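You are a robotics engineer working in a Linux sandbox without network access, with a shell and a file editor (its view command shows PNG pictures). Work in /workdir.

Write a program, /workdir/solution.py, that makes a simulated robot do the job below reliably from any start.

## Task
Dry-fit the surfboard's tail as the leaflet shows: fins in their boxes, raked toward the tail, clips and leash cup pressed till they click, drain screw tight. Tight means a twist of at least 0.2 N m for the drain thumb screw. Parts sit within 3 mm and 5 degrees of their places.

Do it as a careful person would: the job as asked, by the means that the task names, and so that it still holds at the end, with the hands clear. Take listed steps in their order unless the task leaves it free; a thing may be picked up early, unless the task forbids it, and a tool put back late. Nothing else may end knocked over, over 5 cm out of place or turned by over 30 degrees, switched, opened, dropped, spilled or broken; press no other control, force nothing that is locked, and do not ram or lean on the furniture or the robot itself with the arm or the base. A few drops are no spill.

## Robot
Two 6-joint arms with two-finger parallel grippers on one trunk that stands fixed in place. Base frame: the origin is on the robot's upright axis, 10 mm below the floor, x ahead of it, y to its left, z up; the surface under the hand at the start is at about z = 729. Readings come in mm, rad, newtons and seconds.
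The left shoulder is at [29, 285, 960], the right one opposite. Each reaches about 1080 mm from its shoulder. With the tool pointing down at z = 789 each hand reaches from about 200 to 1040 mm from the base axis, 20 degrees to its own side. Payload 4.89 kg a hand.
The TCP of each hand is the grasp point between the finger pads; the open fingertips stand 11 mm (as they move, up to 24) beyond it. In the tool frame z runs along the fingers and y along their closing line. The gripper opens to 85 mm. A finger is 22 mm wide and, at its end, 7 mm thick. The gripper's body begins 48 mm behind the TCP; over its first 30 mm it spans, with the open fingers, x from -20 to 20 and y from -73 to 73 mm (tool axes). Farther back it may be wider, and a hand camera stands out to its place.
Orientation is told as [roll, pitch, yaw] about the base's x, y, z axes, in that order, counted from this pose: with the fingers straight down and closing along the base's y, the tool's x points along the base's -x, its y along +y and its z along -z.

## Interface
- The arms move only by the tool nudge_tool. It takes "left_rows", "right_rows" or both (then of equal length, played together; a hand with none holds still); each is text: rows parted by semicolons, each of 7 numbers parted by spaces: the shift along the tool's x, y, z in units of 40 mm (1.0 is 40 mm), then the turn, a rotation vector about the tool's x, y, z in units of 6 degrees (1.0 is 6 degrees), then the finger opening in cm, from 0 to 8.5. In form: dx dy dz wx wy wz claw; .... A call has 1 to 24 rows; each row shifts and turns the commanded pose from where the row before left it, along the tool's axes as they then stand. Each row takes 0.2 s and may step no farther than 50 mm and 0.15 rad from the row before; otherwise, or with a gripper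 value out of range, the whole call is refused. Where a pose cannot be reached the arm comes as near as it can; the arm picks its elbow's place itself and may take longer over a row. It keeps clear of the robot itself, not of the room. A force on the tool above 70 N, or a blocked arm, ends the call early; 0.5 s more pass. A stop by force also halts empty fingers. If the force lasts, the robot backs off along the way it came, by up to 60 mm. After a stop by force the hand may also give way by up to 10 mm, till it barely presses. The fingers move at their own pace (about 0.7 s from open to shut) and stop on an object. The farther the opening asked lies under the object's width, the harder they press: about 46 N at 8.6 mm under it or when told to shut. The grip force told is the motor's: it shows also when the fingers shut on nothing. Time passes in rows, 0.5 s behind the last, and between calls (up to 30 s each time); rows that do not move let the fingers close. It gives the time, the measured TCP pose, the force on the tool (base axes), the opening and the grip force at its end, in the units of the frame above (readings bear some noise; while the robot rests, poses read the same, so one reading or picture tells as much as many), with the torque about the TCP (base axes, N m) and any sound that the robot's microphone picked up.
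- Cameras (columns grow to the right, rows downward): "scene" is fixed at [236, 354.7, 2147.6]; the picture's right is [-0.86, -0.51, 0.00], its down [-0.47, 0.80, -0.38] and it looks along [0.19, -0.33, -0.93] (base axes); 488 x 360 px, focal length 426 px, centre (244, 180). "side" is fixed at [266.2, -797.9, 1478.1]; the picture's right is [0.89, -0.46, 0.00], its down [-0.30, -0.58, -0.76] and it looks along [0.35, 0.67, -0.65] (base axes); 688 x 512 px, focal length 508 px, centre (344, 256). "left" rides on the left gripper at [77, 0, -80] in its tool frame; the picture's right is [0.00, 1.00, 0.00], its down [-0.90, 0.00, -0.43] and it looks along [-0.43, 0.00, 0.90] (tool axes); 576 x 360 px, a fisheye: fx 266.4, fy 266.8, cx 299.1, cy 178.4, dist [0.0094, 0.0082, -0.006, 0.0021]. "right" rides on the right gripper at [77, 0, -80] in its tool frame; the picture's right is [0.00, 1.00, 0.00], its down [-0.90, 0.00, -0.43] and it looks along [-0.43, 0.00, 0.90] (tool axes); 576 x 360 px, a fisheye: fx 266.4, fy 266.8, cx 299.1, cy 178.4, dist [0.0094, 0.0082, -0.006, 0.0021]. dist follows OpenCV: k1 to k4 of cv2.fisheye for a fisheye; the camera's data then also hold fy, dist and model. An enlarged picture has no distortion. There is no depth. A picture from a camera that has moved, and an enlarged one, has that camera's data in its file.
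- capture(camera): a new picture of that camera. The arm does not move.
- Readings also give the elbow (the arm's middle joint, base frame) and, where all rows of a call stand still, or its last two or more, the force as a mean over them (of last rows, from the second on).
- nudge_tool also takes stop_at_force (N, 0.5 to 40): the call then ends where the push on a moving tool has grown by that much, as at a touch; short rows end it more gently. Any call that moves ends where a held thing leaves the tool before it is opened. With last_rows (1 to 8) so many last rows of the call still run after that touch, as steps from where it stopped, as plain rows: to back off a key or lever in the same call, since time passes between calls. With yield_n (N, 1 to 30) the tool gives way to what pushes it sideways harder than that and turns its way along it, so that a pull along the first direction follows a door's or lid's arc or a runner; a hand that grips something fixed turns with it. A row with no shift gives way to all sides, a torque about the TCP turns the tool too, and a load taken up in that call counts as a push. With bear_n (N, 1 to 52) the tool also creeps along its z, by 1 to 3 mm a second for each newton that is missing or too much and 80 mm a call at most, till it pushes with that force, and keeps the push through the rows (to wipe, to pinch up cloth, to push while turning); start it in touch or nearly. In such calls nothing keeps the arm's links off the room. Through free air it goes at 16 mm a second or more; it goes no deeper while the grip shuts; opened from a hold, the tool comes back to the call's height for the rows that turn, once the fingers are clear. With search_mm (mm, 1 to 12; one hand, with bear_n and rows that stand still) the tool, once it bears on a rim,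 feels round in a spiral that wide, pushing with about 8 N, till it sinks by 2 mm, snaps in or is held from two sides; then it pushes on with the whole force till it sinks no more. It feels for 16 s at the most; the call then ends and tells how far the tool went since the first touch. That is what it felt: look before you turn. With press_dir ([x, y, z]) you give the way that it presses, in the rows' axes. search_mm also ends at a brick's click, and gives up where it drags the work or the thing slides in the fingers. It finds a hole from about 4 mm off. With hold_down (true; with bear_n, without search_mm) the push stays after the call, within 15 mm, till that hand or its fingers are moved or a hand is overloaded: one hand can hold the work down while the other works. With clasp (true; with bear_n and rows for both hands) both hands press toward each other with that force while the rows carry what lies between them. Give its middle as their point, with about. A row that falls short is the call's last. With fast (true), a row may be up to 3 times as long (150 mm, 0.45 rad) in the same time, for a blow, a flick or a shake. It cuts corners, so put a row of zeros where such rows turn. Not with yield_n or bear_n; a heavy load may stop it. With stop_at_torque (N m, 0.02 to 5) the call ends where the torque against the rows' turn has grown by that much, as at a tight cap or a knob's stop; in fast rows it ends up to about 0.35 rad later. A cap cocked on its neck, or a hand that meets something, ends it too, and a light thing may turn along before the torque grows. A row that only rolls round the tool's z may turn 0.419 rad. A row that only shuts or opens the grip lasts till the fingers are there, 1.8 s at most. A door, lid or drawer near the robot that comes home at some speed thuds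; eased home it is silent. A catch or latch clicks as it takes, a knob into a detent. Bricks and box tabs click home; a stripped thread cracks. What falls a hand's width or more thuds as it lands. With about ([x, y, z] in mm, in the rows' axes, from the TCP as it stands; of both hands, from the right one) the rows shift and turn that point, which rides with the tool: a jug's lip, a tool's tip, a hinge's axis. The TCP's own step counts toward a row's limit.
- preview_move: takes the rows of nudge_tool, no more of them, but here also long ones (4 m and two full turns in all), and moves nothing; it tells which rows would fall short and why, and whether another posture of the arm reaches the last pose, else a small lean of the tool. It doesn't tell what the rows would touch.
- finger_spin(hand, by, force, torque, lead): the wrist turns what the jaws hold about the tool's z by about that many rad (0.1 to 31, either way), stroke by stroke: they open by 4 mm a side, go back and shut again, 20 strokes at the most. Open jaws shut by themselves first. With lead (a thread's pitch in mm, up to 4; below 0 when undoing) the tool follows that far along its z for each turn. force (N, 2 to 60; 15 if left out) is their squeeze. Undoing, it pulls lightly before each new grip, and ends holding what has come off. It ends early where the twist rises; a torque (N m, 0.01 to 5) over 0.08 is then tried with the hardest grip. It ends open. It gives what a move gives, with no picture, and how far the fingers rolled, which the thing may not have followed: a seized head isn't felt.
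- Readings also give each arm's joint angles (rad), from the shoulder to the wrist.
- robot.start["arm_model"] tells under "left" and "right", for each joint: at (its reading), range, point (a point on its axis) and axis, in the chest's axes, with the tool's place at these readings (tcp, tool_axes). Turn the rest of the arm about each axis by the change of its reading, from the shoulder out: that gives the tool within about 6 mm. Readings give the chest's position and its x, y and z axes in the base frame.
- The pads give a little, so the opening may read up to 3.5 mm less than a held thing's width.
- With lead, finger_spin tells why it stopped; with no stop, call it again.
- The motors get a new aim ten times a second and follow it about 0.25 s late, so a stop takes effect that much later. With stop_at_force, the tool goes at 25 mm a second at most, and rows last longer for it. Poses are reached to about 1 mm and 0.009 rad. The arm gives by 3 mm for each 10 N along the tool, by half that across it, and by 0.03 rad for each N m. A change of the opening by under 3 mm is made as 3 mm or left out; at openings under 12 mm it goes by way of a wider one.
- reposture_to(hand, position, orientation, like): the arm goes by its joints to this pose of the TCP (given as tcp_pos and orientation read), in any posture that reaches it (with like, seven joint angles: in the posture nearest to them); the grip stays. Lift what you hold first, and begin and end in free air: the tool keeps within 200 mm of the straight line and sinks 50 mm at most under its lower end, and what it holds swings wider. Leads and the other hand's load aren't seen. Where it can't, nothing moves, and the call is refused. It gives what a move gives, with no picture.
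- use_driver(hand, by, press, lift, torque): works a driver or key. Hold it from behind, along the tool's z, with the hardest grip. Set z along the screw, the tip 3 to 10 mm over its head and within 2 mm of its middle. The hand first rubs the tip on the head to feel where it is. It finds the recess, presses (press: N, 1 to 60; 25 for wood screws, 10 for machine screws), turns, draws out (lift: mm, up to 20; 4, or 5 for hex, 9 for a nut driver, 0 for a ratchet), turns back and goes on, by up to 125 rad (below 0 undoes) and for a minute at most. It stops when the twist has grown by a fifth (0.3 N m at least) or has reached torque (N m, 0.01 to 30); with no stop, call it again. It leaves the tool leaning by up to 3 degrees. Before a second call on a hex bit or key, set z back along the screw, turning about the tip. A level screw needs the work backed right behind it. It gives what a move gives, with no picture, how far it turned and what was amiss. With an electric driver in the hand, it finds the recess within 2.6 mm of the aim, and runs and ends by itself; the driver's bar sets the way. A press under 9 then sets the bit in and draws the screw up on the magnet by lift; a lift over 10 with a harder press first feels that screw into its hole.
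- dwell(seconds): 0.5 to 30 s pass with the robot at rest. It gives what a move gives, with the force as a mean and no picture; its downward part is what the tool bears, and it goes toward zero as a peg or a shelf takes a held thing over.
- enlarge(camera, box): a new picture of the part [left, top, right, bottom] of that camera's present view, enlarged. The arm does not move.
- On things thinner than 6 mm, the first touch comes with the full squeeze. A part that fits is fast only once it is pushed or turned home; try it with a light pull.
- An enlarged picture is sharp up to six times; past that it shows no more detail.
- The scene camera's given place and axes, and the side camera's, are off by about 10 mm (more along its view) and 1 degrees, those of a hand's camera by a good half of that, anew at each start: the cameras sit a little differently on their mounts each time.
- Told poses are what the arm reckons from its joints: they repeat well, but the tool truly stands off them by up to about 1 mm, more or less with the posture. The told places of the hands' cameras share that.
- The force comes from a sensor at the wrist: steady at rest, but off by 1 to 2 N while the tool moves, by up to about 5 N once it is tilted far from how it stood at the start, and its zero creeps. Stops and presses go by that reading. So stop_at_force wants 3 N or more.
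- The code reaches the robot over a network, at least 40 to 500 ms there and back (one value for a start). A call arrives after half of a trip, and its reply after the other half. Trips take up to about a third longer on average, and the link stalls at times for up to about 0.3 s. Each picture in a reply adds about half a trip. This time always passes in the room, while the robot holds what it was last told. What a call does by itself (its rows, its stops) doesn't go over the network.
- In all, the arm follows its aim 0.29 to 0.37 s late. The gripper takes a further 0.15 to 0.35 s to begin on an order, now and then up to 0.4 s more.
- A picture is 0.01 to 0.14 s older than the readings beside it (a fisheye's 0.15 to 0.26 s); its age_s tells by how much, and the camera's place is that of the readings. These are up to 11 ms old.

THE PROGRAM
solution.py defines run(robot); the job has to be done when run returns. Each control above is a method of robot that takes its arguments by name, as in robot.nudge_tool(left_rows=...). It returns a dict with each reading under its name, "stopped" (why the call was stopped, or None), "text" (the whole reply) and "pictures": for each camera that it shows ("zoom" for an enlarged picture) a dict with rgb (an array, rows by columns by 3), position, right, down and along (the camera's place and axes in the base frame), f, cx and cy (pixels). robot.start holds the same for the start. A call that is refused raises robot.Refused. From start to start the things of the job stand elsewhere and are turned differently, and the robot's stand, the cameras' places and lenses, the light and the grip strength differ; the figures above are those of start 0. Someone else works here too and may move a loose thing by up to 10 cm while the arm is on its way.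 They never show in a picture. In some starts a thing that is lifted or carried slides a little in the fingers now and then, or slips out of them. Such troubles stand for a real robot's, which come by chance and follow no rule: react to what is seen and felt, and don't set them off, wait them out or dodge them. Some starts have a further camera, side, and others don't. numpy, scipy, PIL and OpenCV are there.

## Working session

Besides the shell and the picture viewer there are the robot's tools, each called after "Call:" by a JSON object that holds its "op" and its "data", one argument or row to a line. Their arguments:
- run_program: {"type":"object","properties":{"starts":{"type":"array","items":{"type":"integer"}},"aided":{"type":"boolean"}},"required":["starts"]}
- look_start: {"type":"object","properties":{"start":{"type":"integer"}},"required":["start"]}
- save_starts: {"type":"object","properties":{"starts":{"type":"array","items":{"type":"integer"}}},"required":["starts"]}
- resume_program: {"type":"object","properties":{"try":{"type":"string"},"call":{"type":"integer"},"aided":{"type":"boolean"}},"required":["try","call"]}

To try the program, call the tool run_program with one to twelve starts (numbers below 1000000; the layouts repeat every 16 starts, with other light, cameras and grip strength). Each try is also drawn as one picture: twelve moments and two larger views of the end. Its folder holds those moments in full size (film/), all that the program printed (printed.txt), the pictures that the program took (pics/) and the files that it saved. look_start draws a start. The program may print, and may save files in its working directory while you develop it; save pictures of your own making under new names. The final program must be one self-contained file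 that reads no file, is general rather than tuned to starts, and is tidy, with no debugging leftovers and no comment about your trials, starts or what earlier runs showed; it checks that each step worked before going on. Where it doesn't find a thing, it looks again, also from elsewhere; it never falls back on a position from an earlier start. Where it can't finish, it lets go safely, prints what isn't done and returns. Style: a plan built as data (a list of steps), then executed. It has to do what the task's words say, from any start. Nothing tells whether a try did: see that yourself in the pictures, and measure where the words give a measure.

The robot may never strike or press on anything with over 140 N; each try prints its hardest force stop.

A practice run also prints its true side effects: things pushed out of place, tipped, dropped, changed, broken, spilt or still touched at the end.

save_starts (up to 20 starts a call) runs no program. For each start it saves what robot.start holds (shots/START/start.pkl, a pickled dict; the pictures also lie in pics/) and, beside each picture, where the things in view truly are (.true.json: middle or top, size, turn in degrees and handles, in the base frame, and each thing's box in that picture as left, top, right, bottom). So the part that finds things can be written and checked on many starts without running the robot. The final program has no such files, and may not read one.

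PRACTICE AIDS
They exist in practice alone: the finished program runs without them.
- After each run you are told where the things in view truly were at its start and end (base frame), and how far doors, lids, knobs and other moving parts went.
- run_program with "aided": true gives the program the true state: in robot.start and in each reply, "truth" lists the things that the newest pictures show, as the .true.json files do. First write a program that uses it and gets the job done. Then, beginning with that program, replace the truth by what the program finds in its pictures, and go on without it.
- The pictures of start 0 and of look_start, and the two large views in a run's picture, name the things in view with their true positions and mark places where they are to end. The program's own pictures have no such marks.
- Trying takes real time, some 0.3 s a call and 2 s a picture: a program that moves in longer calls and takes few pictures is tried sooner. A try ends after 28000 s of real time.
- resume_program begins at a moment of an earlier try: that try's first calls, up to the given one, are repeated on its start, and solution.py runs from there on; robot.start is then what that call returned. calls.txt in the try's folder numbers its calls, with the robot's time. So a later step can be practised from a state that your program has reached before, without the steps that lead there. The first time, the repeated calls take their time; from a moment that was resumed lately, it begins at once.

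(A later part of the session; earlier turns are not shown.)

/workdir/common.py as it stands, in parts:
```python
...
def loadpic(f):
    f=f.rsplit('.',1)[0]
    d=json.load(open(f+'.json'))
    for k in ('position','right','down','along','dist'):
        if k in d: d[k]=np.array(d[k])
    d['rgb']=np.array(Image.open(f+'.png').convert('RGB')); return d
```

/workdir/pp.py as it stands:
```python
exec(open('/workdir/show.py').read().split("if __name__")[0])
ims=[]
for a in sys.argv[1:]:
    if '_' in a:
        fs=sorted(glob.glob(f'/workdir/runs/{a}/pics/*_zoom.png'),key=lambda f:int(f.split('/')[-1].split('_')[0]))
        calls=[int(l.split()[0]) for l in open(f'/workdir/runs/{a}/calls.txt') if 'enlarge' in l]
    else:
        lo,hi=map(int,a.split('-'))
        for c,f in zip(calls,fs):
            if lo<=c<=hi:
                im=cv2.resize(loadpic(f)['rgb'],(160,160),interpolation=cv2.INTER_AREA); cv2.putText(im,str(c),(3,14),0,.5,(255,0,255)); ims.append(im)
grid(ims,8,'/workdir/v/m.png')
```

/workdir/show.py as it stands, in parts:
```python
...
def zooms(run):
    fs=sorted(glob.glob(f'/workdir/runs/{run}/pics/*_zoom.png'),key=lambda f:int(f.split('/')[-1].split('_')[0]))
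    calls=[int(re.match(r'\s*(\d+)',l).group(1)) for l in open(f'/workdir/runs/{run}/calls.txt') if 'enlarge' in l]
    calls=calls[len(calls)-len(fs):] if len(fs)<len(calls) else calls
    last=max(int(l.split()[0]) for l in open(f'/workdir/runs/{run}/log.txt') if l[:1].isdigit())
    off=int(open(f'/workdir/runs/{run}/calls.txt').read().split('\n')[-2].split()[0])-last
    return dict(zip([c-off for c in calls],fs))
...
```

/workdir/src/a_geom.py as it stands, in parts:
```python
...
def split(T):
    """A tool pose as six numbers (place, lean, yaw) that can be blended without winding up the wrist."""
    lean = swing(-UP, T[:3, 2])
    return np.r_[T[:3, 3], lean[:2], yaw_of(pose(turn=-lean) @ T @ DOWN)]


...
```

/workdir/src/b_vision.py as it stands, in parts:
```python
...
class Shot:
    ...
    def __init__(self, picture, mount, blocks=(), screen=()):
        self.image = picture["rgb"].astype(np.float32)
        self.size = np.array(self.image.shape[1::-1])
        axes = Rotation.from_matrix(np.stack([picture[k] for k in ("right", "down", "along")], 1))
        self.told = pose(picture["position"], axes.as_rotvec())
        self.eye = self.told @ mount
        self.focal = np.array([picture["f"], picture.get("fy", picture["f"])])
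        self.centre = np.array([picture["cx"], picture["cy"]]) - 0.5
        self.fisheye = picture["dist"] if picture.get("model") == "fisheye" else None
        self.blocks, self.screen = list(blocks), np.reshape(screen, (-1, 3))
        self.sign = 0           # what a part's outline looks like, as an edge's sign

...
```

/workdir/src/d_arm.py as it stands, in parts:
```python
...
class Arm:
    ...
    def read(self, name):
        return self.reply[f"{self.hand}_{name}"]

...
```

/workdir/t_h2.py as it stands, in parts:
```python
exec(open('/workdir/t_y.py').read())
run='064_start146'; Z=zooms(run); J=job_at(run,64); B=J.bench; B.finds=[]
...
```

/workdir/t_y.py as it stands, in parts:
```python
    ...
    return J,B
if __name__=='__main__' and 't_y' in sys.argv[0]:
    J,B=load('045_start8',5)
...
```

View /workdir/v/m.png

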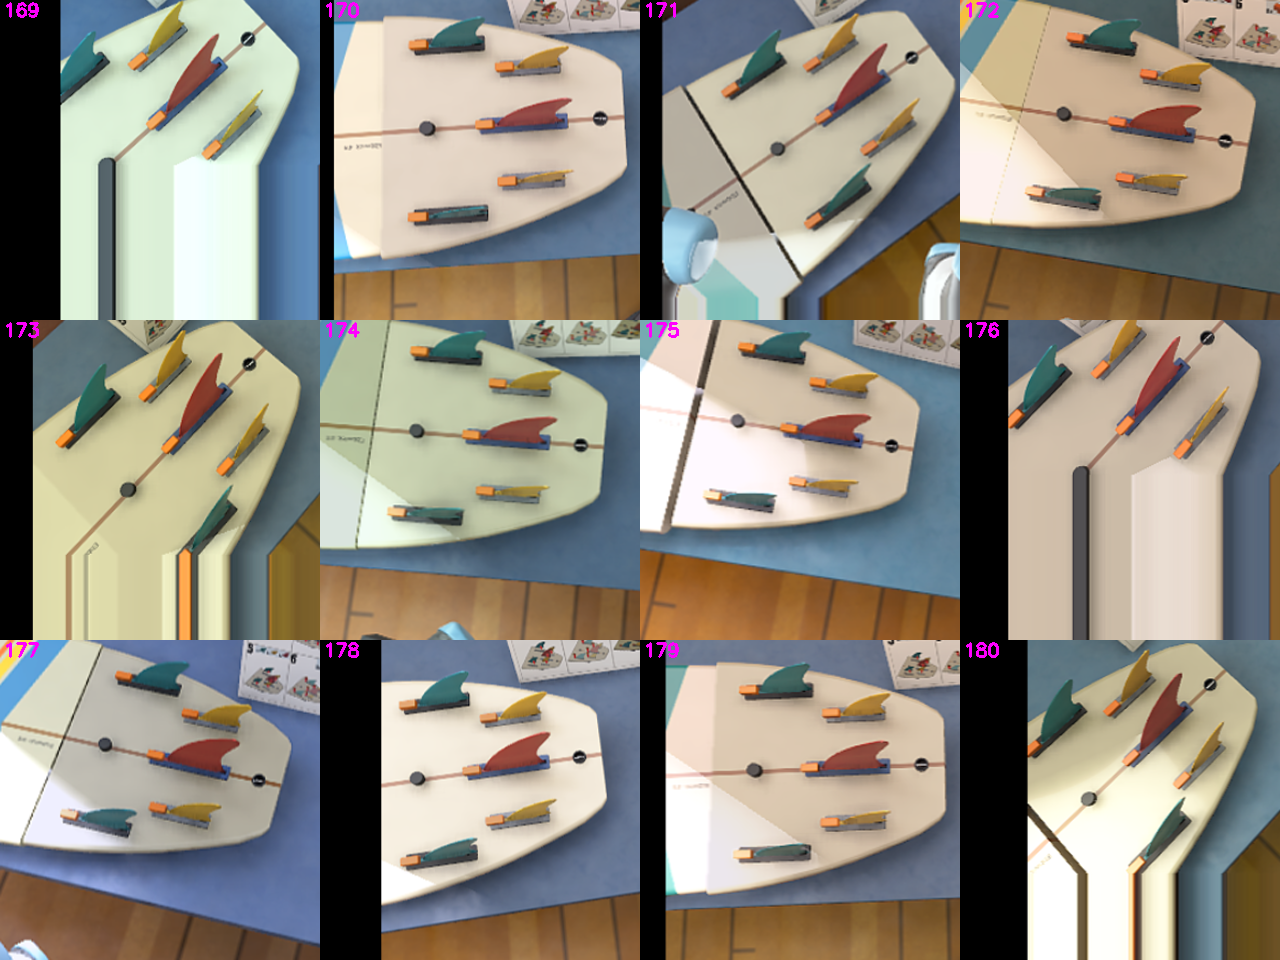

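Call:
{"op": "run_program", "data": {
  "starts": [181,182,183,184,185,186,187,188,189,190,191,192]
}}

```text
start 181: the program ran to its end; ended at 1777 s after 681 calls; force stops 0; side effects: none; picture: runs/076_start181/film.png
truly, at the start (base frame, mm): long fin box middle [740.0, 2.0, 734.0], turned -91.0 degrees; keel fin middle [803.0, -270.0, 812.0], turned 97.0 degrees; short fin box middle [559.0, -26.0, 734.0], turned -103.0 degrees; small side fin middle [609.0, -294.0, 785.0], turned 97.0 degrees; short fin box middle [844.0, -81.0, 734.0], turned -94.0 degrees; small side fin middle [657.0, -289.0, 785.0], turned 97.0 degrees; medium fin box middle [783.0, -77.0, 734.0], turned -91.0 degrees; large side fin middle [706.0, -284.0, 794.0], turned 97.0 degrees; medium fin box middle [664.0, -50.0, 734.0], turned -100.0 degrees; large side fin middle [755.0, -278.0, 794.0], turned 97.0 degrees; drain collar middle [445.0, 186.0, 734.0], turned -97.0 degrees; lock clip middle [446.0, -341.0, 743.0], turned -95.0 degrees; lock clip middle [451.0, -294.0, 743.0], turned -95.0 degrees; lock clip middle [455.0, -247.0, 743.0], turned -95.0 degrees; lock clip middle [459.0, -200.0, 743.0], turned -95.0 degrees; lock clip middle [463.0, -153.0, 743.0], turned -95.0 degrees
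truly, at the end (base frame, mm): long fin box middle [683.0, 258.0, 790.0], turned -91.0 degrees; keel fin middle [683.0, 232.0, 866.0], turned 89.0 degrees; short fin box middle [579.0, 245.0, 790.0], turned -91.0 degrees; small side fin middle [578.0, 218.0, 839.0], turned 89.0 degrees; short fin box middle [786.0, 241.0, 790.0], turned -91.0 degrees; small side fin middle [786.0, 215.0, 839.0], turned 89.0 degrees; medium fin box middle [842.0, 386.0, 790.0], turned -91.0 degrees; large side fin middle [530.0, 365.0, 848.0], turned 89.0 degrees; medium fin box middle [530.0, 392.0, 790.0], turned -91.0 degrees; large side fin middle [841.0, 358.0, 848.0], turned 89.0 degrees; drain collar middle [686.0, 427.0, 790.0], turned -91.0 degrees; lock clip middle [684.0, 324.0, 803.0], turned -91.0 degrees; lock clip middle [787.0, 284.0, 803.0], turned -91.0 degrees; lock clip middle [580.0, 288.0, 803.0], turned -91.0 degrees; lock clip middle [842.0, 439.0, 803.0], turned -91.0 degrees; lock clip middle [531.0, 445.0, 803.0], turned -91.0 degrees
setback: the clip has shifted in the fingers
the tail is fitted

start 182: the program ran to its end; ended at 2241 s after 853 calls; force stops 0; side effects: none; picture: runs/076_start182/film.png
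truly, at the start (base frame, mm): long fin box middle [730.0, -178.0, 732.0], turned -102.0 degrees; keel fin middle [778.0, -459.0, 814.0], turned 71.0 degrees; short fin box middle [587.0, -209.0, 732.0], turned -103.0 degrees; small side fin middle [583.0, -391.0, 785.0], turned 71.0 degrees; short fin box middle [860.0, -192.0, 732.0], turned -106.0 degrees; small side fin middle [632.0, -408.0, 785.0], turned 71.0 degrees; medium fin box middle [783.0, -157.0, 732.0], turned -103.0 degrees; large side fin middle [680.0, -427.0, 795.0], turned 71.0 degrees; medium fin box middle [684.0, -151.0, 732.0], turned -104.0 degrees; large side fin middle [729.0, -444.0, 795.0], turned 71.0 degrees; drain collar middle [528.0, 0.0, 732.0], turned -101.0 degrees; lock clip middle [469.0, -456.0, 741.0], turned -103.0 degrees; lock clip middle [481.0, -408.0, 741.0], turned -103.0 degrees; lock clip middle [492.0, -359.0, 741.0], turned -103.0 degrees; lock clip middle [504.0, -311.0, 741.0], turned -103.0 degrees; lock clip middle [515.0, -263.0, 741.0], turned -103.0 degrees
truly, at the end (base frame, mm): long fin box middle [750.0, 123.0, 791.0], turned -102.0 degrees; keel fin middle [744.0, 97.0, 870.0], turned 78.0 degrees; short fin box middle [640.0, 130.0, 791.0], turned -102.0 degrees; small side fin middle [634.0, 103.0, 842.0], turned 78.0 degrees; short fin box middle [854.0, 86.0, 791.0], turned -102.0 degrees; small side fin middle [848.0, 59.0, 842.0], turned 78.0 degrees; medium fin box middle [937.0, 225.0, 791.0], turned -102.0 degrees; large side fin middle [612.0, 263.0, 852.0], turned 79.0 degrees; medium fin box middle [618.0, 291.0, 791.0], turned -102.0 degrees; large side fin middle [931.0, 197.0, 852.0], turned 78.0 degrees; drain collar middle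 [785.0, 297.0, 791.0], turned -65.0 degrees; lock clip middle [469.0, -456.0, 741.0], turned -103.0 degrees; lock clip middle [481.0, -408.0, 741.0], turned -103.0 degrees; lock clip middle [694.0, -147.0, 732.0], turned 90.0 degrees; lock clip middle [949.0, 280.0, 805.0], turned 78.0 degrees; lock clip middle [629.0, 345.0, 805.0], turned -102.0 degrees
setback: the small fin has shifted in the fingers
setback: the left arm was held up: stopped in row 10 (left hand): the held thing left the tool; the commanded pose is now the measured one
setback: the left arm was held up: stopped in row 18 (left hand): the held thing left the tool; the commanded pose is now the measured one
setback: the clip is not seen in the fingers
setback: the clip is not seen in the fingers
setback: the clip is not seen in the fingers
setback: the clip is not seen in the fingers
setback: the clip is not seen in the fingers
setback: the clip is not seen in the fingers
setback: the clip is not seen in the fingers
setback: the clip is not seen in the fingers
setback: the clip is not seen in the fingers
setback: the clip is not seen in the fingers
setback: the clip is not seen in the fingers
setback: the clip is not seen in the fingers
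setback: the clip is not seen in the fingers
not done: fit, clip, rear left, click
not done: fit, clip, rear right, click
not done: fit, clip, middle, click

start 183: the program ran to its end; ended at 2013 s after 711 calls; force stops 0; side effects: none; picture: runs/076_start183/film.png
truly, at the start (base frame, mm): long fin box middle [720.0, -152.0, 729.0], turned -105.0 degrees; keel fin middle [871.0, -496.0, 818.0], turned 64.0 degrees; short fin box middle [589.0, -145.0, 729.0], turned -98.0 degrees; small side fin middle [671.0, -400.0, 787.0], turned 64.0 degrees; short fin box middle [838.0, -230.0, 729.0], turned -99.0 degrees; small side fin middle [721.0, -424.0, 787.0], turned 64.0 degrees; medium fin box middle [787.0, -188.0, 729.0], turned -97.0 degrees; large side fin middle [770.0, -450.0, 798.0], turned 64.0 degrees; medium fin box middle [654.0, -159.0, 729.0], turned -99.0 degrees; large side fin middle [820.0, -474.0, 798.0], turned 64.0 degrees; drain collar middle [540.0, 14.0, 729.0], turned -61.0 degrees; lock clip middle [446.0, -408.0, 739.0], turned -99.0 degrees; lock clip middle [454.0, -355.0, 739.0], turned -99.0 degrees; lock clip middle [462.0, -303.0, 739.0], turned -99.0 degrees; lock clip middle [471.0, -250.0, 739.0], turned -99.0 degrees; lock clip middle [479.0, -197.0, 739.0], turned -99.0 degrees
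truly, at the end (base frame, mm): long fin box middle [724.0, 165.0, 793.0], turned -99.0 degrees; keel fin middle [720.0, 135.0, 879.0], turned 81.0 degrees; short fin box middle [605.0, 166.0, 793.0], turned -99.0 degrees; small side fin middle [601.0, 137.0, 848.0], turned 81.0 degrees; short fin box middle [838.0, 132.0, 793.0], turned -98.0 degrees; small side fin middle [834.0, 102.0, 848.0], turned 81.0 degrees; medium fin box middle [921.0, 287.0, 793.0], turned 82.0 degrees; large side fin middle [568.0, 309.0, 859.0], turned 81.0 degrees; medium fin box middle [572.0, 339.0, 793.0], turned -99.0 degrees; large side fin middle [917.0, 256.0, 859.0], turned 82.0 degrees; drain collar middle [753.0, 355.0, 793.0], turned -146.0 degrees; lock clip middle [735.0, 240.0, 808.0], turned -99.0 degrees; lock clip middle [845.0, 180.0, 808.0], turned 82.0 degrees; lock clip middle [613.0, 215.0, 808.0], turned -99.0 degrees; lock clip middle [930.0, 346.0, 808.0], turned -99.0 degrees; lock clip middle [581.0, 398.0, 808.0], turned -99.0 degrees
setback: the right arm was held up: stopped in row 15 (right hand): the held thing left the tool; the commanded pose is now the measured one
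setback: the left arm was held up: stopped in row 7 (left hand): the held thing left the tool; the commanded pose is now the measured one
the tail is fitted

start 184: the program ran to its end; ended at 1612 s after 618 calls; force stops 0; side effects: none; picture: runs/076_start184/film.png
truly, at the start (base frame, mm): long fin box middle [723.0, -65.0, 722.0], turned -87.0 degrees; keel fin middle [783.0, -405.0, 803.0], turned 66.0 degrees; short fin box middle [543.0, -21.0, 722.0], turned -98.0 degrees; small side fin middle [599.0, -324.0, 775.0], turned 66.0 degrees; short fin box middle [857.0, -93.0, 722.0], turned -88.0 degrees; small side fin middle [645.0, -345.0, 775.0], turned 66.0 degrees; medium fin box middle [793.0, -111.0, 722.0], turned -84.0 degrees; large side fin middle [690.0, -366.0, 784.0], turned 66.0 degrees; medium fin box middle [661.0, -56.0, 722.0], turned -84.0 degrees; large side fin middle [736.0, -386.0, 784.0], turned 66.0 degrees; drain collar middle [446.0, 141.0, 722.0], turned -82.0 degrees; lock clip middle [501.0, -372.0, 731.0], turned -90.0 degrees; lock clip middle [501.0, -324.0, 731.0], turned -90.0 degrees; lock clip middle [501.0, -276.0, 731.0], turned -90.0 degrees; lock clip middle [501.0, -227.0, 731.0], turned -90.0 degrees; lock clip middle [500.0, -179.0, 731.0], turned -90.0 degrees
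truly, at the end (base frame, mm): long fin box middle [688.0, 227.0, 780.0], turned -92.0 degrees; keel fin middle [687.0, 201.0, 858.0], turned 88.0 degrees; short fin box middle [581.0, 215.0, 780.0], turned -92.0 degrees; small side fin middle [581.0, 189.0, 830.0], turned 88.0 degrees; short fin box middle [794.0, 209.0, 780.0], turned -92.0 degrees; small side fin middle [793.0, 182.0, 830.0], turned 88.0 degrees; medium fin box middle [851.0, 358.0, 780.0], turned -92.0 degrees; large side fin middle [531.0, 339.0, 839.0], turned 88.0 degrees; medium fin box middle [532.0, 367.0, 780.0], turned -92.0 degrees; large side fin middle [850.0, 330.0, 839.0], turned 88.0 degrees; drain collar middle [692.0, 401.0, 780.0], turned -124.0 degrees; lock clip middle [690.0, 295.0, 793.0], turned -92.0 degrees; lock clip middle [795.0, 254.0, 793.0], turned 88.0 degrees; lock clip middle [582.0, 260.0, 793.0], turned -92.0 degrees; lock clip middle [853.0, 412.0, 793.0], turned -92.0 degrees; lock clip middle [534.0, 421.0, 793.0], turned -93.0 degrees
the tail is fitted

start 185: the program ran to its end; ended at 1579 s after 641 calls; force stops 0; side effects: none; picture: runs/076_start185/film.png
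truly, at the start (base frame, mm): long fin box middle [723.0, -133.0, 725.0], turned -87.0 degrees; keel fin middle [834.0, -376.0, 811.0], turned 83.0 degrees; short fin box middle [600.0, -156.0, 725.0], turned -94.0 degrees; small side fin middle [620.0, -349.0, 781.0], turned 83.0 degrees; short fin box middle [851.0, -106.0, 725.0], turned -104.0 degrees; small side fin middle [673.0, -355.0, 781.0], turned 83.0 degrees; medium fin box middle [784.0, -108.0, 725.0], turned -90.0 degrees; large side fin middle [727.0, -364.0, 791.0], turned 83.0 degrees; medium fin box middle [658.0, -88.0, 725.0], turned -98.0 degrees; large side fin middle [780.0, -370.0, 791.0], turned 83.0 degrees; drain collar middle [531.0, 16.0, 725.0], turned -125.0 degrees; lock clip middle [495.0, -419.0, 735.0], turned -96.0 degrees; lock clip middle [501.0, -367.0, 735.0], turned -96.0 degrees; lock clip middle [507.0, -316.0, 735.0], turned -96.0 degrees; lock clip middle [512.0, -264.0, 735.0], turned -96.0 degrees; lock clip middle [518.0, -213.0, 735.0], turned -96.0 degrees
truly, at the end (base frame, mm): long fin box middle [695.0, 216.0, 787.0], turned -93.0 degrees; keel fin middle [690.0, 188.0, 870.0], turned 87.0 degrees; short fin box middle [580.0, 205.0, 787.0], turned -93.0 degrees; small side fin middle [579.0, 176.0, 840.0], turned 87.0 degrees; short fin box middle [808.0, 194.0, 787.0], turned -93.0 degrees; small side fin middle [807.0, 165.0, 840.0], turned 87.0 degrees; medium fin box middle [872.0, 352.0, 787.0], turned -93.0 degrees; large side fin middle [530.0, 338.0, 850.0], turned 87.0 degrees; medium fin box middle [531.0, 368.0, 787.0], turned -93.0 degrees; large side fin middle [871.0, 322.0, 850.0], turned 87.0 degrees; drain collar middle [704.0,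 401.0, 787.0], turned 147.0 degrees; lock clip middle [698.0, 289.0, 801.0], turned -92.0 degrees; lock clip middle [810.0, 242.0, 801.0], turned 87.0 degrees; lock clip middle [583.0, 253.0, 801.0], turned 87.0 degrees; lock clip middle [875.0, 410.0, 801.0], turned 87.0 degrees; lock clip middle [534.0, 426.0, 801.0], turned -93.0 degrees
setback: the fingers did not close on the short box
the tail is fitted

start 186: the program ran to its end; ended at 2302 s after 882 calls; force stops 0; side effects: none; picture: runs/076_start186/film.png
truly, at the start (base frame, mm): long fin box middle [721.0, -88.0, 727.0], turned -95.0 degrees; keel fin middle [756.0, -442.0, 814.0], turned 68.0 degrees; short fin box middle [583.0, -153.0, 727.0], turned -100.0 degrees; small side fin middle [554.0, -363.0, 784.0], turned 68.0 degrees; short fin box middle [826.0, -186.0, 727.0], turned -96.0 degrees; small side fin middle [605.0, -383.0, 784.0], turned 68.0 degrees; medium fin box middle [770.0, -163.0, 727.0], turned -95.0 degrees; large side fin middle [655.0, -404.0, 794.0], turned 68.0 degrees; medium fin box middle [647.0, -160.0, 727.0], turned -106.0 degrees; large side fin middle [705.0, -424.0, 794.0], turned 68.0 degrees; drain collar middle [483.0, -5.0, 727.0], turned -93.0 degrees; lock clip middle [456.0, -384.0, 737.0], turned -103.0 degrees; lock clip middle [467.0, -333.0, 737.0], turned -103.0 degrees; lock clip middle [479.0, -282.0, 737.0], turned -103.0 degrees; lock clip middle [490.0, -231.0, 737.0], turned -103.0 degrees; lock clip middle [502.0, -180.0, 737.0], turned -103.0 degrees
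truly, at the end (base frame, mm): long fin box middle [713.0, 169.0, 790.0], turned -99.0 degrees; keel fin middle [708.0, 140.0, 874.0], turned 81.0 degrees; short fin box middle [596.0, 171.0, 790.0], turned -99.0 degrees; small side fin middle [592.0, 142.0, 843.0], turned 81.0 degrees; short fin box middle [823.0, 135.0, 790.0], turned 81.0 degrees; small side fin middle [818.0, 107.0, 843.0], turned 81.0 degrees; medium fin box middle [905.0, 286.0, 790.0], turned -99.0 degrees; large side fin middle [561.0, 309.0, 854.0], turned 81.0 degrees; medium fin box middle [565.0, 339.0, 790.0], turned -99.0 degrees; large side fin middle [901.0, 256.0, 854.0], turned 81.0 degrees; drain collar middle [742.0, 354.0, 790.0], turned -120.0 degrees; lock clip middle [724.0, 241.0, 804.0], turned -99.0 degrees; lock clip middle [831.0, 183.0, 804.0], turned 81.0 degrees; lock clip middle [604.0, 218.0, 804.0], turned -99.0 degrees; lock clip middle [914.0, 344.0, 804.0], turned -99.0 degrees; lock clip middle [574.0, 397.0, 804.0], turned -99.0 degrees
setback: the fingers did not close on the cup
setback: the left arm was held up: stopped in row 19 (left hand): the held thing left the tool; the commanded pose is now the measured one
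setback: the left arm was held up: stopped in row 9 (left hand): the held thing left the tool; the commanded pose is now the measured one
setback: the screw has shifted in the fingers
setback: the left arm was held up: stopped in row 17 (left hand): the held thing left the tool; the commanded pose is now the measured one
setback: the left arm was held up: stopped in row 12 (left hand): the held thing left the tool; the commanded pose is now the measured one
setback: the left arm was held up: stopped in row 15 (left hand): the held thing left the tool; the commanded pose is now the measured one
the tail is fitted

start 187: the program ran to its end; ended at 1892 s after 662 calls; force stops 0; side effects: none; picture: runs/076_start187/film.png
truly, at the start (base frame, mm): long fin box middle [719.0, 121.0, 737.0], turned -71.0 degrees; keel fin middle [852.0, -140.0, 817.0], turned 103.0 degrees; short fin box middle [590.0, 88.0, 737.0], turned -85.0 degrees; small side fin middle [656.0, -186.0, 789.0], turned 103.0 degrees; short fin box middle [841.0, 86.0, 737.0], turned -76.0 degrees; small side fin middle [705.0, -174.0, 789.0], turned 103.0 degrees; medium fin box middle [786.0, 90.0, 737.0], turned -81.0 degrees; large side fin middle [755.0, -164.0, 799.0], turned 103.0 degrees; medium fin box middle [654.0, 80.0, 737.0], turned -82.0 degrees; large side fin middle [804.0, -153.0, 799.0], turned 103.0 degrees; drain collar middle [559.0, 195.0, 737.0], turned -60.0 degrees; lock clip middle [527.0, -211.0, 746.0], turned -92.0 degrees; lock clip middle [528.0, -163.0, 746.0], turned -92.0 degrees; lock clip middle [529.0, -114.0, 746.0], turned -92.0 degrees; lock clip middle [531.0, -66.0, 746.0], turned -92.0 degrees; lock clip middle [532.0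, -17.0, 746.0], turned -92.0 degrees
truly, at the end (base frame, mm): long fin box middle [600.0, 409.0, 795.0], turned -76.0 degrees; keel fin middle [607.0, 384.0, 872.0], turned 104.0 degrees; short fin box middle [500.0, 370.0, 795.0], turned -76.0 degrees; small side fin middle [507.0, 344.0, 844.0], turned 104.0 degrees; short fin box middle [707.0, 420.0, 795.0], turned 104.0 degrees; small side fin middle [713.0, 394.0, 844.0], turned 103.0 degrees; medium fin box middle [724.0, 579.0, 795.0], turned -76.0 degrees; large side fin middle [420.0, 476.0, 854.0], turned 104.0 degrees; medium fin box middle [414.0, 504.0, 795.0], turned -76.0 degrees; large side fin middle [730.0, 551.0, 854.0], turned 104.0 degrees; drain collar middle [560.0, 578.0, 795.0], turned -18.0 degrees; lock clip middle [584.0, 476.0, 808.0], turned 104.0 degrees; lock clip middle [697.0, 463.0, 808.0], turned -76.0 degrees; lock clip middle [490.0, 413.0, 808.0], turned -77.0 degrees; lock clip middle [711.0, 631.0, 808.0], turned -77.0 degrees; lock clip middle [401.0, 556.0, 808.0], turned -77.0 degrees
setback: the left arm was held up: stopped in row 3 (left hand): the held thing left the tool; the commanded pose is now the measured one
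setback: the fingers met something on their way to the short box
setback: the left arm was held up: stopped in row 5 (left hand): the held thing left the tool; the commanded pose is now the measured one
setback: the small fin has shifted in the fingers
the tail is fitted

start 188: the program ran to its end; ended at 1503 s after 610 calls; force stops 0; side effects: none; picture: runs/076_start188/film.png
truly, at the start (base frame, mm): long fin box middle [743.0, 114.0, 722.0], turned -82.0 degrees; keel fin middle [926.0, -148.0, 805.0], turned 93.0 degrees; short fin box middle [594.0, 131.0, 722.0], turned -70.0 degrees; small side fin middle [720.0, -161.0, 776.0], turned 93.0 degrees; short fin box middle [874.0, 117.0, 722.0], turned -78.0 degrees; small side fin middle [772.0, -158.0, 776.0], turned 93.0 degrees; medium fin box middle [796.0, 167.0, 722.0], turned -68.0 degrees; large side fin middle [823.0, -156.0, 786.0], turned 93.0 degrees; medium fin box middle [680.0, 84.0, 722.0], turned -82.0 degrees; large side fin middle [875.0, -153.0, 786.0], turned 93.0 degrees; drain collar middle [424.0, 284.0, 722.0], turned -62.0 degrees; lock clip middle [551.0, -207.0, 732.0], turned -86.0 degrees; lock clip middle [547.0, -158.0, 732.0], turned -86.0 degrees; lock clip middle [544.0, -108.0, 732.0], turned -86.0 degrees; lock clip middle [541.0, -59.0, 732.0], turned -86.0 degrees; lock clip middle [537.0, -9.0, 732.0], turned -86.0 degrees
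truly, at the end (base frame, mm): long fin box middle [632.0, 422.0, 782.0], turned -77.0 degrees; keel fin middle [638.0, 395.0, 862.0], turned 103.0 degrees; short fin box middle [529.0, 383.0, 782.0], turned -77.0 degrees; small side fin middle [535.0, 356.0, 833.0], turned 103.0 degrees; short fin box middle [742.0, 431.0, 782.0], turned -77.0 degrees; small side fin middle [749.0, 404.0, 833.0], turned 103.0 degrees; medium fin box middle [762.0, 593.0, 782.0], turned -77.0 degrees; large side fin middle [448.0, 493.0, 843.0], turned 103.0 degrees; medium fin box middle [442.0, 521.0, 782.0], turned -77.0 degrees; large side fin middle [768.0, 565.0, 843.0], turned 103.0 degrees; drain collar middle [592.0, 596.0, 782.0], turned -64.0 degrees; lock clip middle [616.0, 490.0, 796.0], turned 103.0 degrees; lock clip middle [732.0, 476.0, 796.0], turned -77.0 degrees; lock clip middle [519.0, 427.0, 796.0], turned -78.0 degrees; lock clip middle [749.0, 648.0, 796.0], turned -77.0 degrees; lock clip middle [429.0, 575.0, 796.0], turned -78.0 degrees
the tail is fitted

start 189: the program ran to its end; ended at 1834 s after 668 calls; force stops 0; side effects: none; picture: runs/076_start189/film.png
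truly, at the start (base frame, mm): long fin box middle [720.0, -236.0, 741.0], turned -96.0 degrees; keel fin middle [749.0, -545.0, 825.0], turned 57.0 degrees; short fin box middle [593.0, -199.0, 741.0], turned -101.0 degrees; small side fin middle [575.0, -430.0, 796.0], turned 57.0 degrees; short fin box middle [831.0, -274.0, 741.0], turned -101.0 degrees; small side fin middle [619.0, -459.0, 796.0], turned 57.0 degrees; medium fin box middle [780.0, -244.0, 741.0], turned -100.0 degrees; large side fin middle [661.0, -489.0, 806.0], turned 57.0 degrees; medium fin box middle [637.0, -244.0, 741.0], turned -103.0 degrees; large side fin middle [705.0, -518.0, 806.0], turned 57.0 degrees; drain collar middle [553.0, -50.0, 741.0], turned -133.0 degrees; lock clip middle [462.0, -499.0, 751.0], turned -101.0 degrees; lock clip middle [472.0, -450.0, 751.0], turned -101.0 degrees; lock clip middle [482.0, -401.0, 751.0], turned -101.0 degrees; lock clip middle [492.0, -352.0, 751.0], turned -101.0 degrees; lock clip middle [502.0, -303.0, 751.0], turned -101.0 degrees
truly, at the end (base frame, mm): long fin box middle [741.0, 95.0, 801.0], turned -102.0 degrees; keel fin middle [735.0, 68.0, 882.0], turned 78.0 degrees; short fin box middle [630.0, 102.0, 801.0], turned -102.0 degrees; small side fin middle [625.0, 75.0, 853.0], turned 78.0 degrees; short fin box middle [846.0, 57.0, 801.0], turned -102.0 degrees; small side fin middle [841.0, 30.0, 853.0], turned 78.0 degrees; medium fin box middle [931.0, 198.0, 801.0], turned 78.0 degrees; large side fin middle [602.0, 237.0, 863.0], turned 78.0 degrees; medium fin box middle [608.0, 266.0, 801.0], turned 78.0 degrees; large side fin middle [926.0, 170.0, 863.0], turned 78.0 degrees; drain collar middle [777.0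, 271.0, 801.0], turned 131.0 degrees; lock clip middle [755.0, 164.0, 815.0], turned -102.0 degrees; lock clip middle [855.0, 102.0, 815.0], turned 78.0 degrees; lock clip middle [639.0, 148.0, 815.0], turned 78.0 degrees; lock clip middle [943.0, 253.0, 815.0], turned 78.0 degrees; lock clip middle [619.0, 321.0, 815.0], turned 78.0 degrees
setback: the left arm was held up: stopped in row 4 (left hand): the held thing left the tool; the commanded pose is now the measured one
setback: the fingers met something on their way to the medium box
the tail is fitted

start 190: the program ran to its end; ended at 1480 s after 594 calls; force stops 0; side effects: none; picture: runs/076_start190/film.png
truly, at the start (base frame, mm): long fin box middle [697.0, 139.0, 731.0], turned -76.0 degrees; keel fin middle [894.0, -117.0, 813.0], turned 95.0 degrees; short fin box middle [596.0, 74.0, 731.0], turned -77.0 degrees; small side fin middle [689.0, -135.0, 784.0], turned 95.0 degrees; short fin box middle [824.0, 124.0, 731.0], turned -81.0 degrees; small side fin middle [740.0, -131.0, 784.0], turned 95.0 degrees; medium fin box middle [764.0, 151.0, 731.0], turned -81.0 degrees; large side fin middle [792.0, -128.0, 794.0], turned 95.0 degrees; medium fin box middle [643.0, 95.0, 731.0], turned -73.0 degrees; large side fin middle [843.0, -123.0, 794.0], turned 95.0 degrees; drain collar middle [462.0, 172.0, 731.0], turned -93.0 degrees; lock clip middle [518.0, -195.0, 740.0], turned -92.0 degrees; lock clip middle [520.0, -146.0, 740.0], turned -92.0 degrees; lock clip middle [522.0, -96.0, 740.0], turned -92.0 degrees; lock clip middle [524.0, -47.0, 740.0], turned -92.0 degrees; lock clip middle [526.0, 2.0, 740.0], turned -92.0 degrees
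truly, at the end (base frame, mm): long fin box middle [602.0, 414.0, 790.0], turned -77.0 degrees; keel fin middle [608.0, 388.0, 869.0], turned 103.0 degrees; short fin box middle [499.0, 376.0, 790.0], turned -77.0 degrees; small side fin middle [505.0, 348.0, 841.0], turned 103.0 degrees; short fin box middle [711.0, 423.0, 790.0], turned -77.0 degrees; small side fin middle [717.0, 396.0, 841.0], turned 103.0 degrees; medium fin box middle [731.0, 585.0, 790.0], turned -77.0 degrees; large side fin middle [419.0, 485.0, 851.0], turned 103.0 degrees; medium fin box middle [412.0, 513.0, 790.0], turned -77.0 degrees; large side fin middle [737.0, 557.0, 851.0], turned 103.0 degrees; drain collar middle [563.0, 588.0, 790.0], turned -103.0 degrees; lock clip middle [587.0, 482.0, 804.0], turned 102.0 degrees; lock clip middle [701.0, 467.0, 804.0], turned -77.0 degrees; lock clip middle [489.0, 420.0, 804.0], turned -78.0 degrees; lock clip middle [719.0, 638.0, 804.0], turned -77.0 degrees; lock clip middle [401.0, 568.0, 804.0], turned -78.0 degrees
the tail is fitted

start 191: the program ran to its end; ended at 1762 s after 643 calls; force stops 0; side effects: none; picture: runs/076_start191/film.png
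truly, at the start (base frame, mm): long fin box middle [827.0, -16.0, 736.0], turned -91.0 degrees; keel fin middle [849.0, -339.0, 814.0], turned 96.0 degrees; short fin box middle [657.0, -19.0, 736.0], turned -112.0 degrees; small side fin middle [655.0, -361.0, 787.0], turned 96.0 degrees; short fin box middle [934.0, -16.0, 736.0], turned -97.0 degrees; small side fin middle [704.0, -356.0, 787.0], turned 96.0 degrees; medium fin box middle [871.0, -97.0, 736.0], turned -99.0 degrees; large side fin middle [752.0, -352.0, 796.0], turned 96.0 degrees; medium fin box middle [756.0, -64.0, 736.0], turned -96.0 degrees; large side fin middle [801.0, -346.0, 796.0], turned 96.0 degrees; drain collar middle [632.0, 191.0, 736.0], turned -127.0 degrees; lock clip middle [527.0, -350.0, 745.0], turned -100.0 degrees; lock clip middle [535.0, -304.0, 745.0], turned -100.0 degrees; lock clip middle [543.0, -258.0, 745.0], turned -100.0 degrees; lock clip middle [551.0, -212.0, 745.0], turned -100.0 degrees; lock clip middle [560.0, -165.0, 745.0], turned -100.0 degrees
truly, at the end (base frame, mm): long fin box middle [819.0, 263.0, 792.0], turned -98.0 degrees; keel fin middle [816.0, 237.0, 867.0], turned 82.0 degrees; short fin box middle [715.0, 262.0, 792.0], turned -98.0 degrees; small side fin middle [711.0, 236.0, 840.0], turned 82.0 degrees; short fin box middle [920.0, 234.0, 792.0], turned -98.0 degrees; small side fin middle [916.0, 209.0, 840.0], turned 82.0 degrees; medium fin box middle [990.0, 372.0, 792.0], turned 82.0 degrees; large side fin middle [680.0, 385.0, 850.0], turned 82.0 degrees; medium fin box middle [683.0, 413.0, 792.0], turned -98.0 degrees; large side fin middle [986.0, 344.0, 850.0], turned 82.0 degrees; drain collar middle [842.0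, 430.0, 792.0], turned 138.0 degrees; lock clip middle [828.0, 328.0, 805.0], turned -98.0 degrees; lock clip middle [925.0, 277.0, 805.0], turned 82.0 degrees; lock clip middle [721.0, 305.0, 805.0], turned -98.0 degrees; lock clip middle [997.0, 424.0, 805.0], turned -98.0 degrees; lock clip middle [690.0, 465.0, 805.0], turned -97.0 degrees
the tail is fitted

start 192: the program ran to its end; ended at 2976 s after 964 calls; force stops 1, the hardest at 70 N; side effects: none; picture: runs/076_start192/film.png
truly, at the start (base frame, mm): long fin box middle [717.0, -176.0, 742.0], turned -99.0 degrees; keel fin middle [767.0, -476.0, 829.0], turned 71.0 degrees; short fin box middle [582.0, -120.0, 742.0], turned -104.0 degrees; small side fin middle [563.0, -405.0, 799.0], turned 71.0 degrees; short fin box middle [836.0, -208.0, 742.0], turned -103.0 degrees; small side fin middle [614.0, -423.0, 799.0], turned 71.0 degrees; medium fin box middle [777.0, -218.0, 742.0], turned -95.0 degrees; large side fin middle [665.0, -442.0, 809.0], turned 71.0 degrees; medium fin box middle [652.0, -201.0, 742.0], turned -106.0 degrees; large side fin middle [716.0, -460.0, 809.0], turned 71.0 degrees; drain collar middle [534.0, -110.0, 742.0], turned -125.0 degrees; lock clip middle [412.0, -450.0, 752.0], turned -99.0 degrees; lock clip middle [421.0, -399.0, 752.0], turned -99.0 degrees; lock clip middle [429.0, -347.0, 752.0], turned -99.0 degrees; lock clip middle [437.0, -296.0, 752.0], turned -99.0 degrees; lock clip middle [445.0, -244.0, 752.0], turned -99.0 degrees
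truly, at the end (base frame, mm): long fin box middle [728.0, 117.0, 804.0], turned -101.0 degrees; keel fin middle [722.0, 89.0, 888.0], turned 79.0 degrees; short fin box middle [612.0, 123.0, 804.0], turned -102.0 degrees; small side fin middle [606.0, 95.0, 858.0], turned 78.0 degrees; short fin box middle [837.0, 79.0, 804.0], turned -102.0 degrees; small side fin middle [831.0, 50.0, 858.0], turned 78.0 degrees; medium fin box middle [925.0, 226.0, 804.0], turned 79.0 degrees; large side fin middle [583.0, 263.0, 868.0], turned 79.0 degrees; medium fin box middle [588.0, 293.0, 804.0], turned -101.0 degrees; large side fin middle [920.0, 196.0, 868.0], turned 79.0 degrees; drain collar middle [764.0, 300.0, 804.0], turned -87.0 degrees; lock clip middle [742.0, 189.0, 819.0], turned 79.0 degrees; lock clip middle [847.0, 126.0, 819.0], turned 79.0 degrees; lock clip middle [622.0, 170.0, 819.0], turned 79.0 degrees; lock clip middle [936.0, 283.0, 819.0], turned 79.0 degrees; lock clip middle [599.0, 350.0, 819.0], turned -101.0 degrees
setback: the fingers met something on their way to the short box
setback: the left arm was held up: stopped in row 14 (left hand): the held thing left the tool; the commanded pose is now the measured one
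setback: the left arm has met something
setback: the left arm has met something
setback: the left arm has met something
setback: the left arm has met something
setback: the left arm has met something
setback: the left arm has met something
setback: the left arm was held up: stopped in row 4 (left hand): the force on the tool passed its limit at 70 N (the readings are from after the stop); the commanded pose is now the measured one
setback: the left arm has met something
setback: the right arm was held up: stopped in row 12 (right hand): the held thing left the tool; the commanded pose is now the measured one
setback: the left arm was held up: stopped in row 17 (left hand): the held thing left the tool; the commanded pose is now the measured one
the tail is fitted
```

```bash
cd /workdir; python3 pp.py 076_start182 560-700; sed -n '/def colour_share/,/^def make_kit/p' src/c_kit.py | sed -n 8,75p
```

```text
    def filtered(self, shot):
        """The view in which this part's outline stands out best."""
        return shot.tinted(self.hue[0]) if self.hue and not len(self.marks) else shot

    def resting(self, face):
        """The part's pose when it rests, turned by face, on the level plane with its middle over the origin."""
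        T = pose(turn=face) @ shift(*-self.middle)
        return shift(z=-apply(T, self.points)[:, 2].min()) @ T

    def measure(self, shots, T, about, spread, reaches=(3.0, 1.5, 0.8), sunk=-1.0):
        """The part's pose improved from pictures, moving along and about the axes of the frame about."""
        views = []
        for shot in shots:
            edges = self.edges(apply(inv(T), shot.eye[:3, 3])) + np.r_[np.zeros(9), shot.sign]
            views.append((shot, moved(inv(about) @ T, edges[edges[:, 2] > sunk])))
        fitted, share = refine(views, about, spread, reaches)
        seen = fitted @ inv(about) @ T
        if self.name in UNKEYED:
            seen = seen @ pose(turn=-yaw_of(inv(T) @ seen) * UP)
        if self.name == "rack":     # the fins hide much of its outline, but not the ends of its slots
            share = refine([(shot, self.marks) for shot in shots], seen, spread, (2, 1))[1]
        return seen, share

    def slid(self, shot, T, pads):
        """The pose and score of the part between the pads, where it may have slid from T."""
        size, view = 1 if self.blade is None else 3, self.filtered(shot)
        spread = (3, 0.8 / size, 3, 0.005, 0.1, 0.01)
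        slides = [pose((size * x, 0, size * z), (0, pitch, 0))
                  for x, z, pitch in itertools.product((0, 5, -5), (0, 5, -5), (0, 0.17, -0.17, 0.36, -0.36))]
        if self.blade is not None:
            slides += [planar(inv(pads) @ seen @ inv(T) @ pads) for seen, _ in self.spot_fins(shot)]

        def fit(slide):
            rough, _ = self.measure([view], pads @ slide @ inv(pads) @ T, pads, spread, (4 * size, 2 * size, size))
            seen, share = self.measure([view], rough, pads, spread, (size, 0.8, 0.5))
            return seen, share - 0.2 * gap(T, seen)[1]

        return best_fit(map(fit, slides))

    def spot(self, shot, centre, radius, count=1, face=(0, 0, 0), plausible=lambda T: True):
        """Poses and scores of such parts that rest, turned by face, on the level surface through centre."""
        rest, view = self.resting(face), self.filtered(shot)
        pattern = moved(rest, self.edges(apply(inv(rest), 400 * UP))) + np.r_[np.zeros(9), view.sign]
        height, size = pattern[:, 2].mean(), np.linalg.norm(pattern[:, :2], axis=1).max()
        step, lopsided = max(1.25, size / 50), len(self.solids) > 1 and np.any(face)
        yaws = np.arange(0, np.pi * (1 + lopsided), 3 * step / size)
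        peaks, below = detect(view, pattern, centre + height * UP, radius, yaws, step), shift(z=-height) @ rest
        places = list(itertools.islice((place for place in peaks if plausible(place @ below)), count))
        if np.any(face) and not lopsided or self.name == "rack":
            places += [place @ pose(turn=np.pi * UP) for place in places]
        found = []
        for place in places:
            T, share = self.measure([view], place @ below, place, LEVEL, (2.4 * step, 1.2 * step, 1))
            if self.colour_share(shot, T) > 0.4:
                found.append((T, share * shot.shows(apply(T, self.points[::7])).mean()))
        return found

    def spot_fins(self, shot):
        """Poses and scores of such fins, however they lie, from the shapes of the patches of their colour."""
        view, x, found = self.filtered(shot), self.body.high[0], []
        ring = np.vstack([self.blade, [(-x, 0, self.depth), (-x, 0, 0), (x, 0, 0), (x, 0, self.depth)], self.blade[0]])
        outline = np.vstack([np.linspace(a, b, 1 + int(np.linalg.norm(b - a) / 15), endpoint=False)
                             for a, b in zip(ring, ring[1:])])
        for T in (T for patch in view.patches() for T in match(shot, outline, patch)):
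            if self.colour_share(shot, T) > 0.6:
                T, share = self.measure([view], T, shift(*apply(T, self.middle)),
                                        (20, 20, 20, 0.3, 0.3, 0.3), (14, 8, 4, 2, 1))
```

View /workdir/v/m.png

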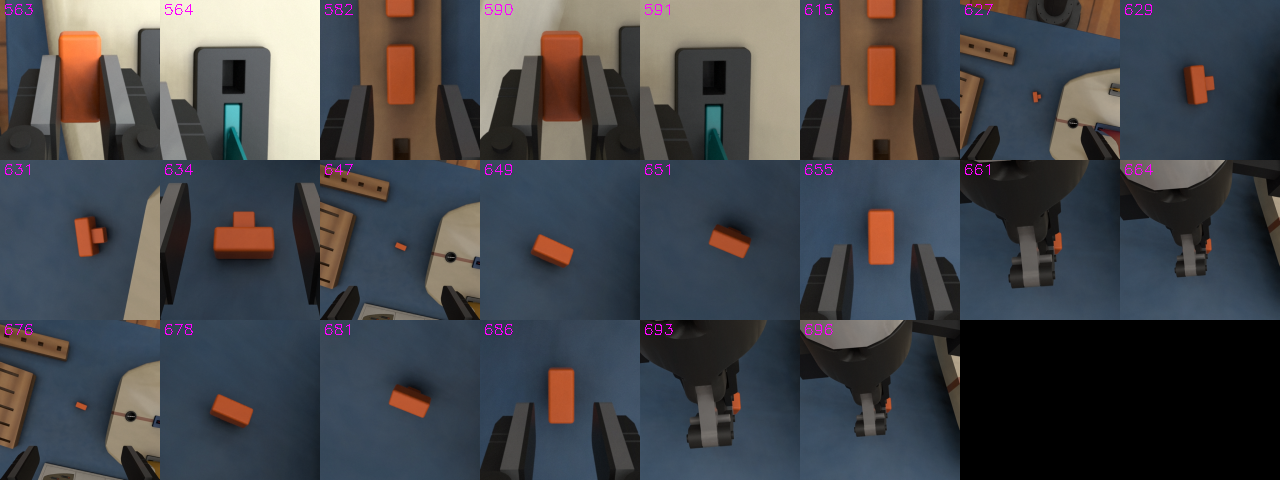

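```bash
cd /workdir; ls -d runs/*_start{6,22,38,54,70,86,102,118,134,150,166}/ck.pkl 2>/dev/null | tail -3; cat > t_z.py <<'EOF'
exec(open('/workdir/t_y.py').read().split("if __name__=='__main__' and")[0])
def zoom(run,c):
    fs=sorted(glob.glob(f'/workdir/runs/{run}/pics/*_zoom.png'),key=lambda f:int(f.split('/')[-1].split('_')[0]))
    calls=[int(l.split()[0]) for l in open(f'/workdir/runs/{run}/calls.txt') if 'enlarge' in l]
    return loadpic(fs[calls.index(c)])
if 't_z' in sys.argv[0]:
  for c in (655,661,686,693):
    p=zoom('076_start182',c); print(c,np.round(p['position']),np.round(p['along'],2),np.round(p['right'],2))
EOF
python3 t_z.py
```

```text
runs/059_start134/ck.pkl
runs/060_start134/ck.pkl
runs/062_start134/ck.pkl
655 [ 708. -114.  921.] [-0.04 -0.09 -1.  ] [ 0.92 -0.38 -0.  ]
661 [ 777. -277. 1049.] [-0.12  0.33 -0.94] [0.41 0.87 0.26]
686 [ 708. -113.  921.] [-0.03 -0.09 -1.  ] [ 0.93 -0.37  0.  ]
693 [ 780. -275. 1051.] [-0.12  0.33 -0.94] [0.41 0.88 0.26]
```

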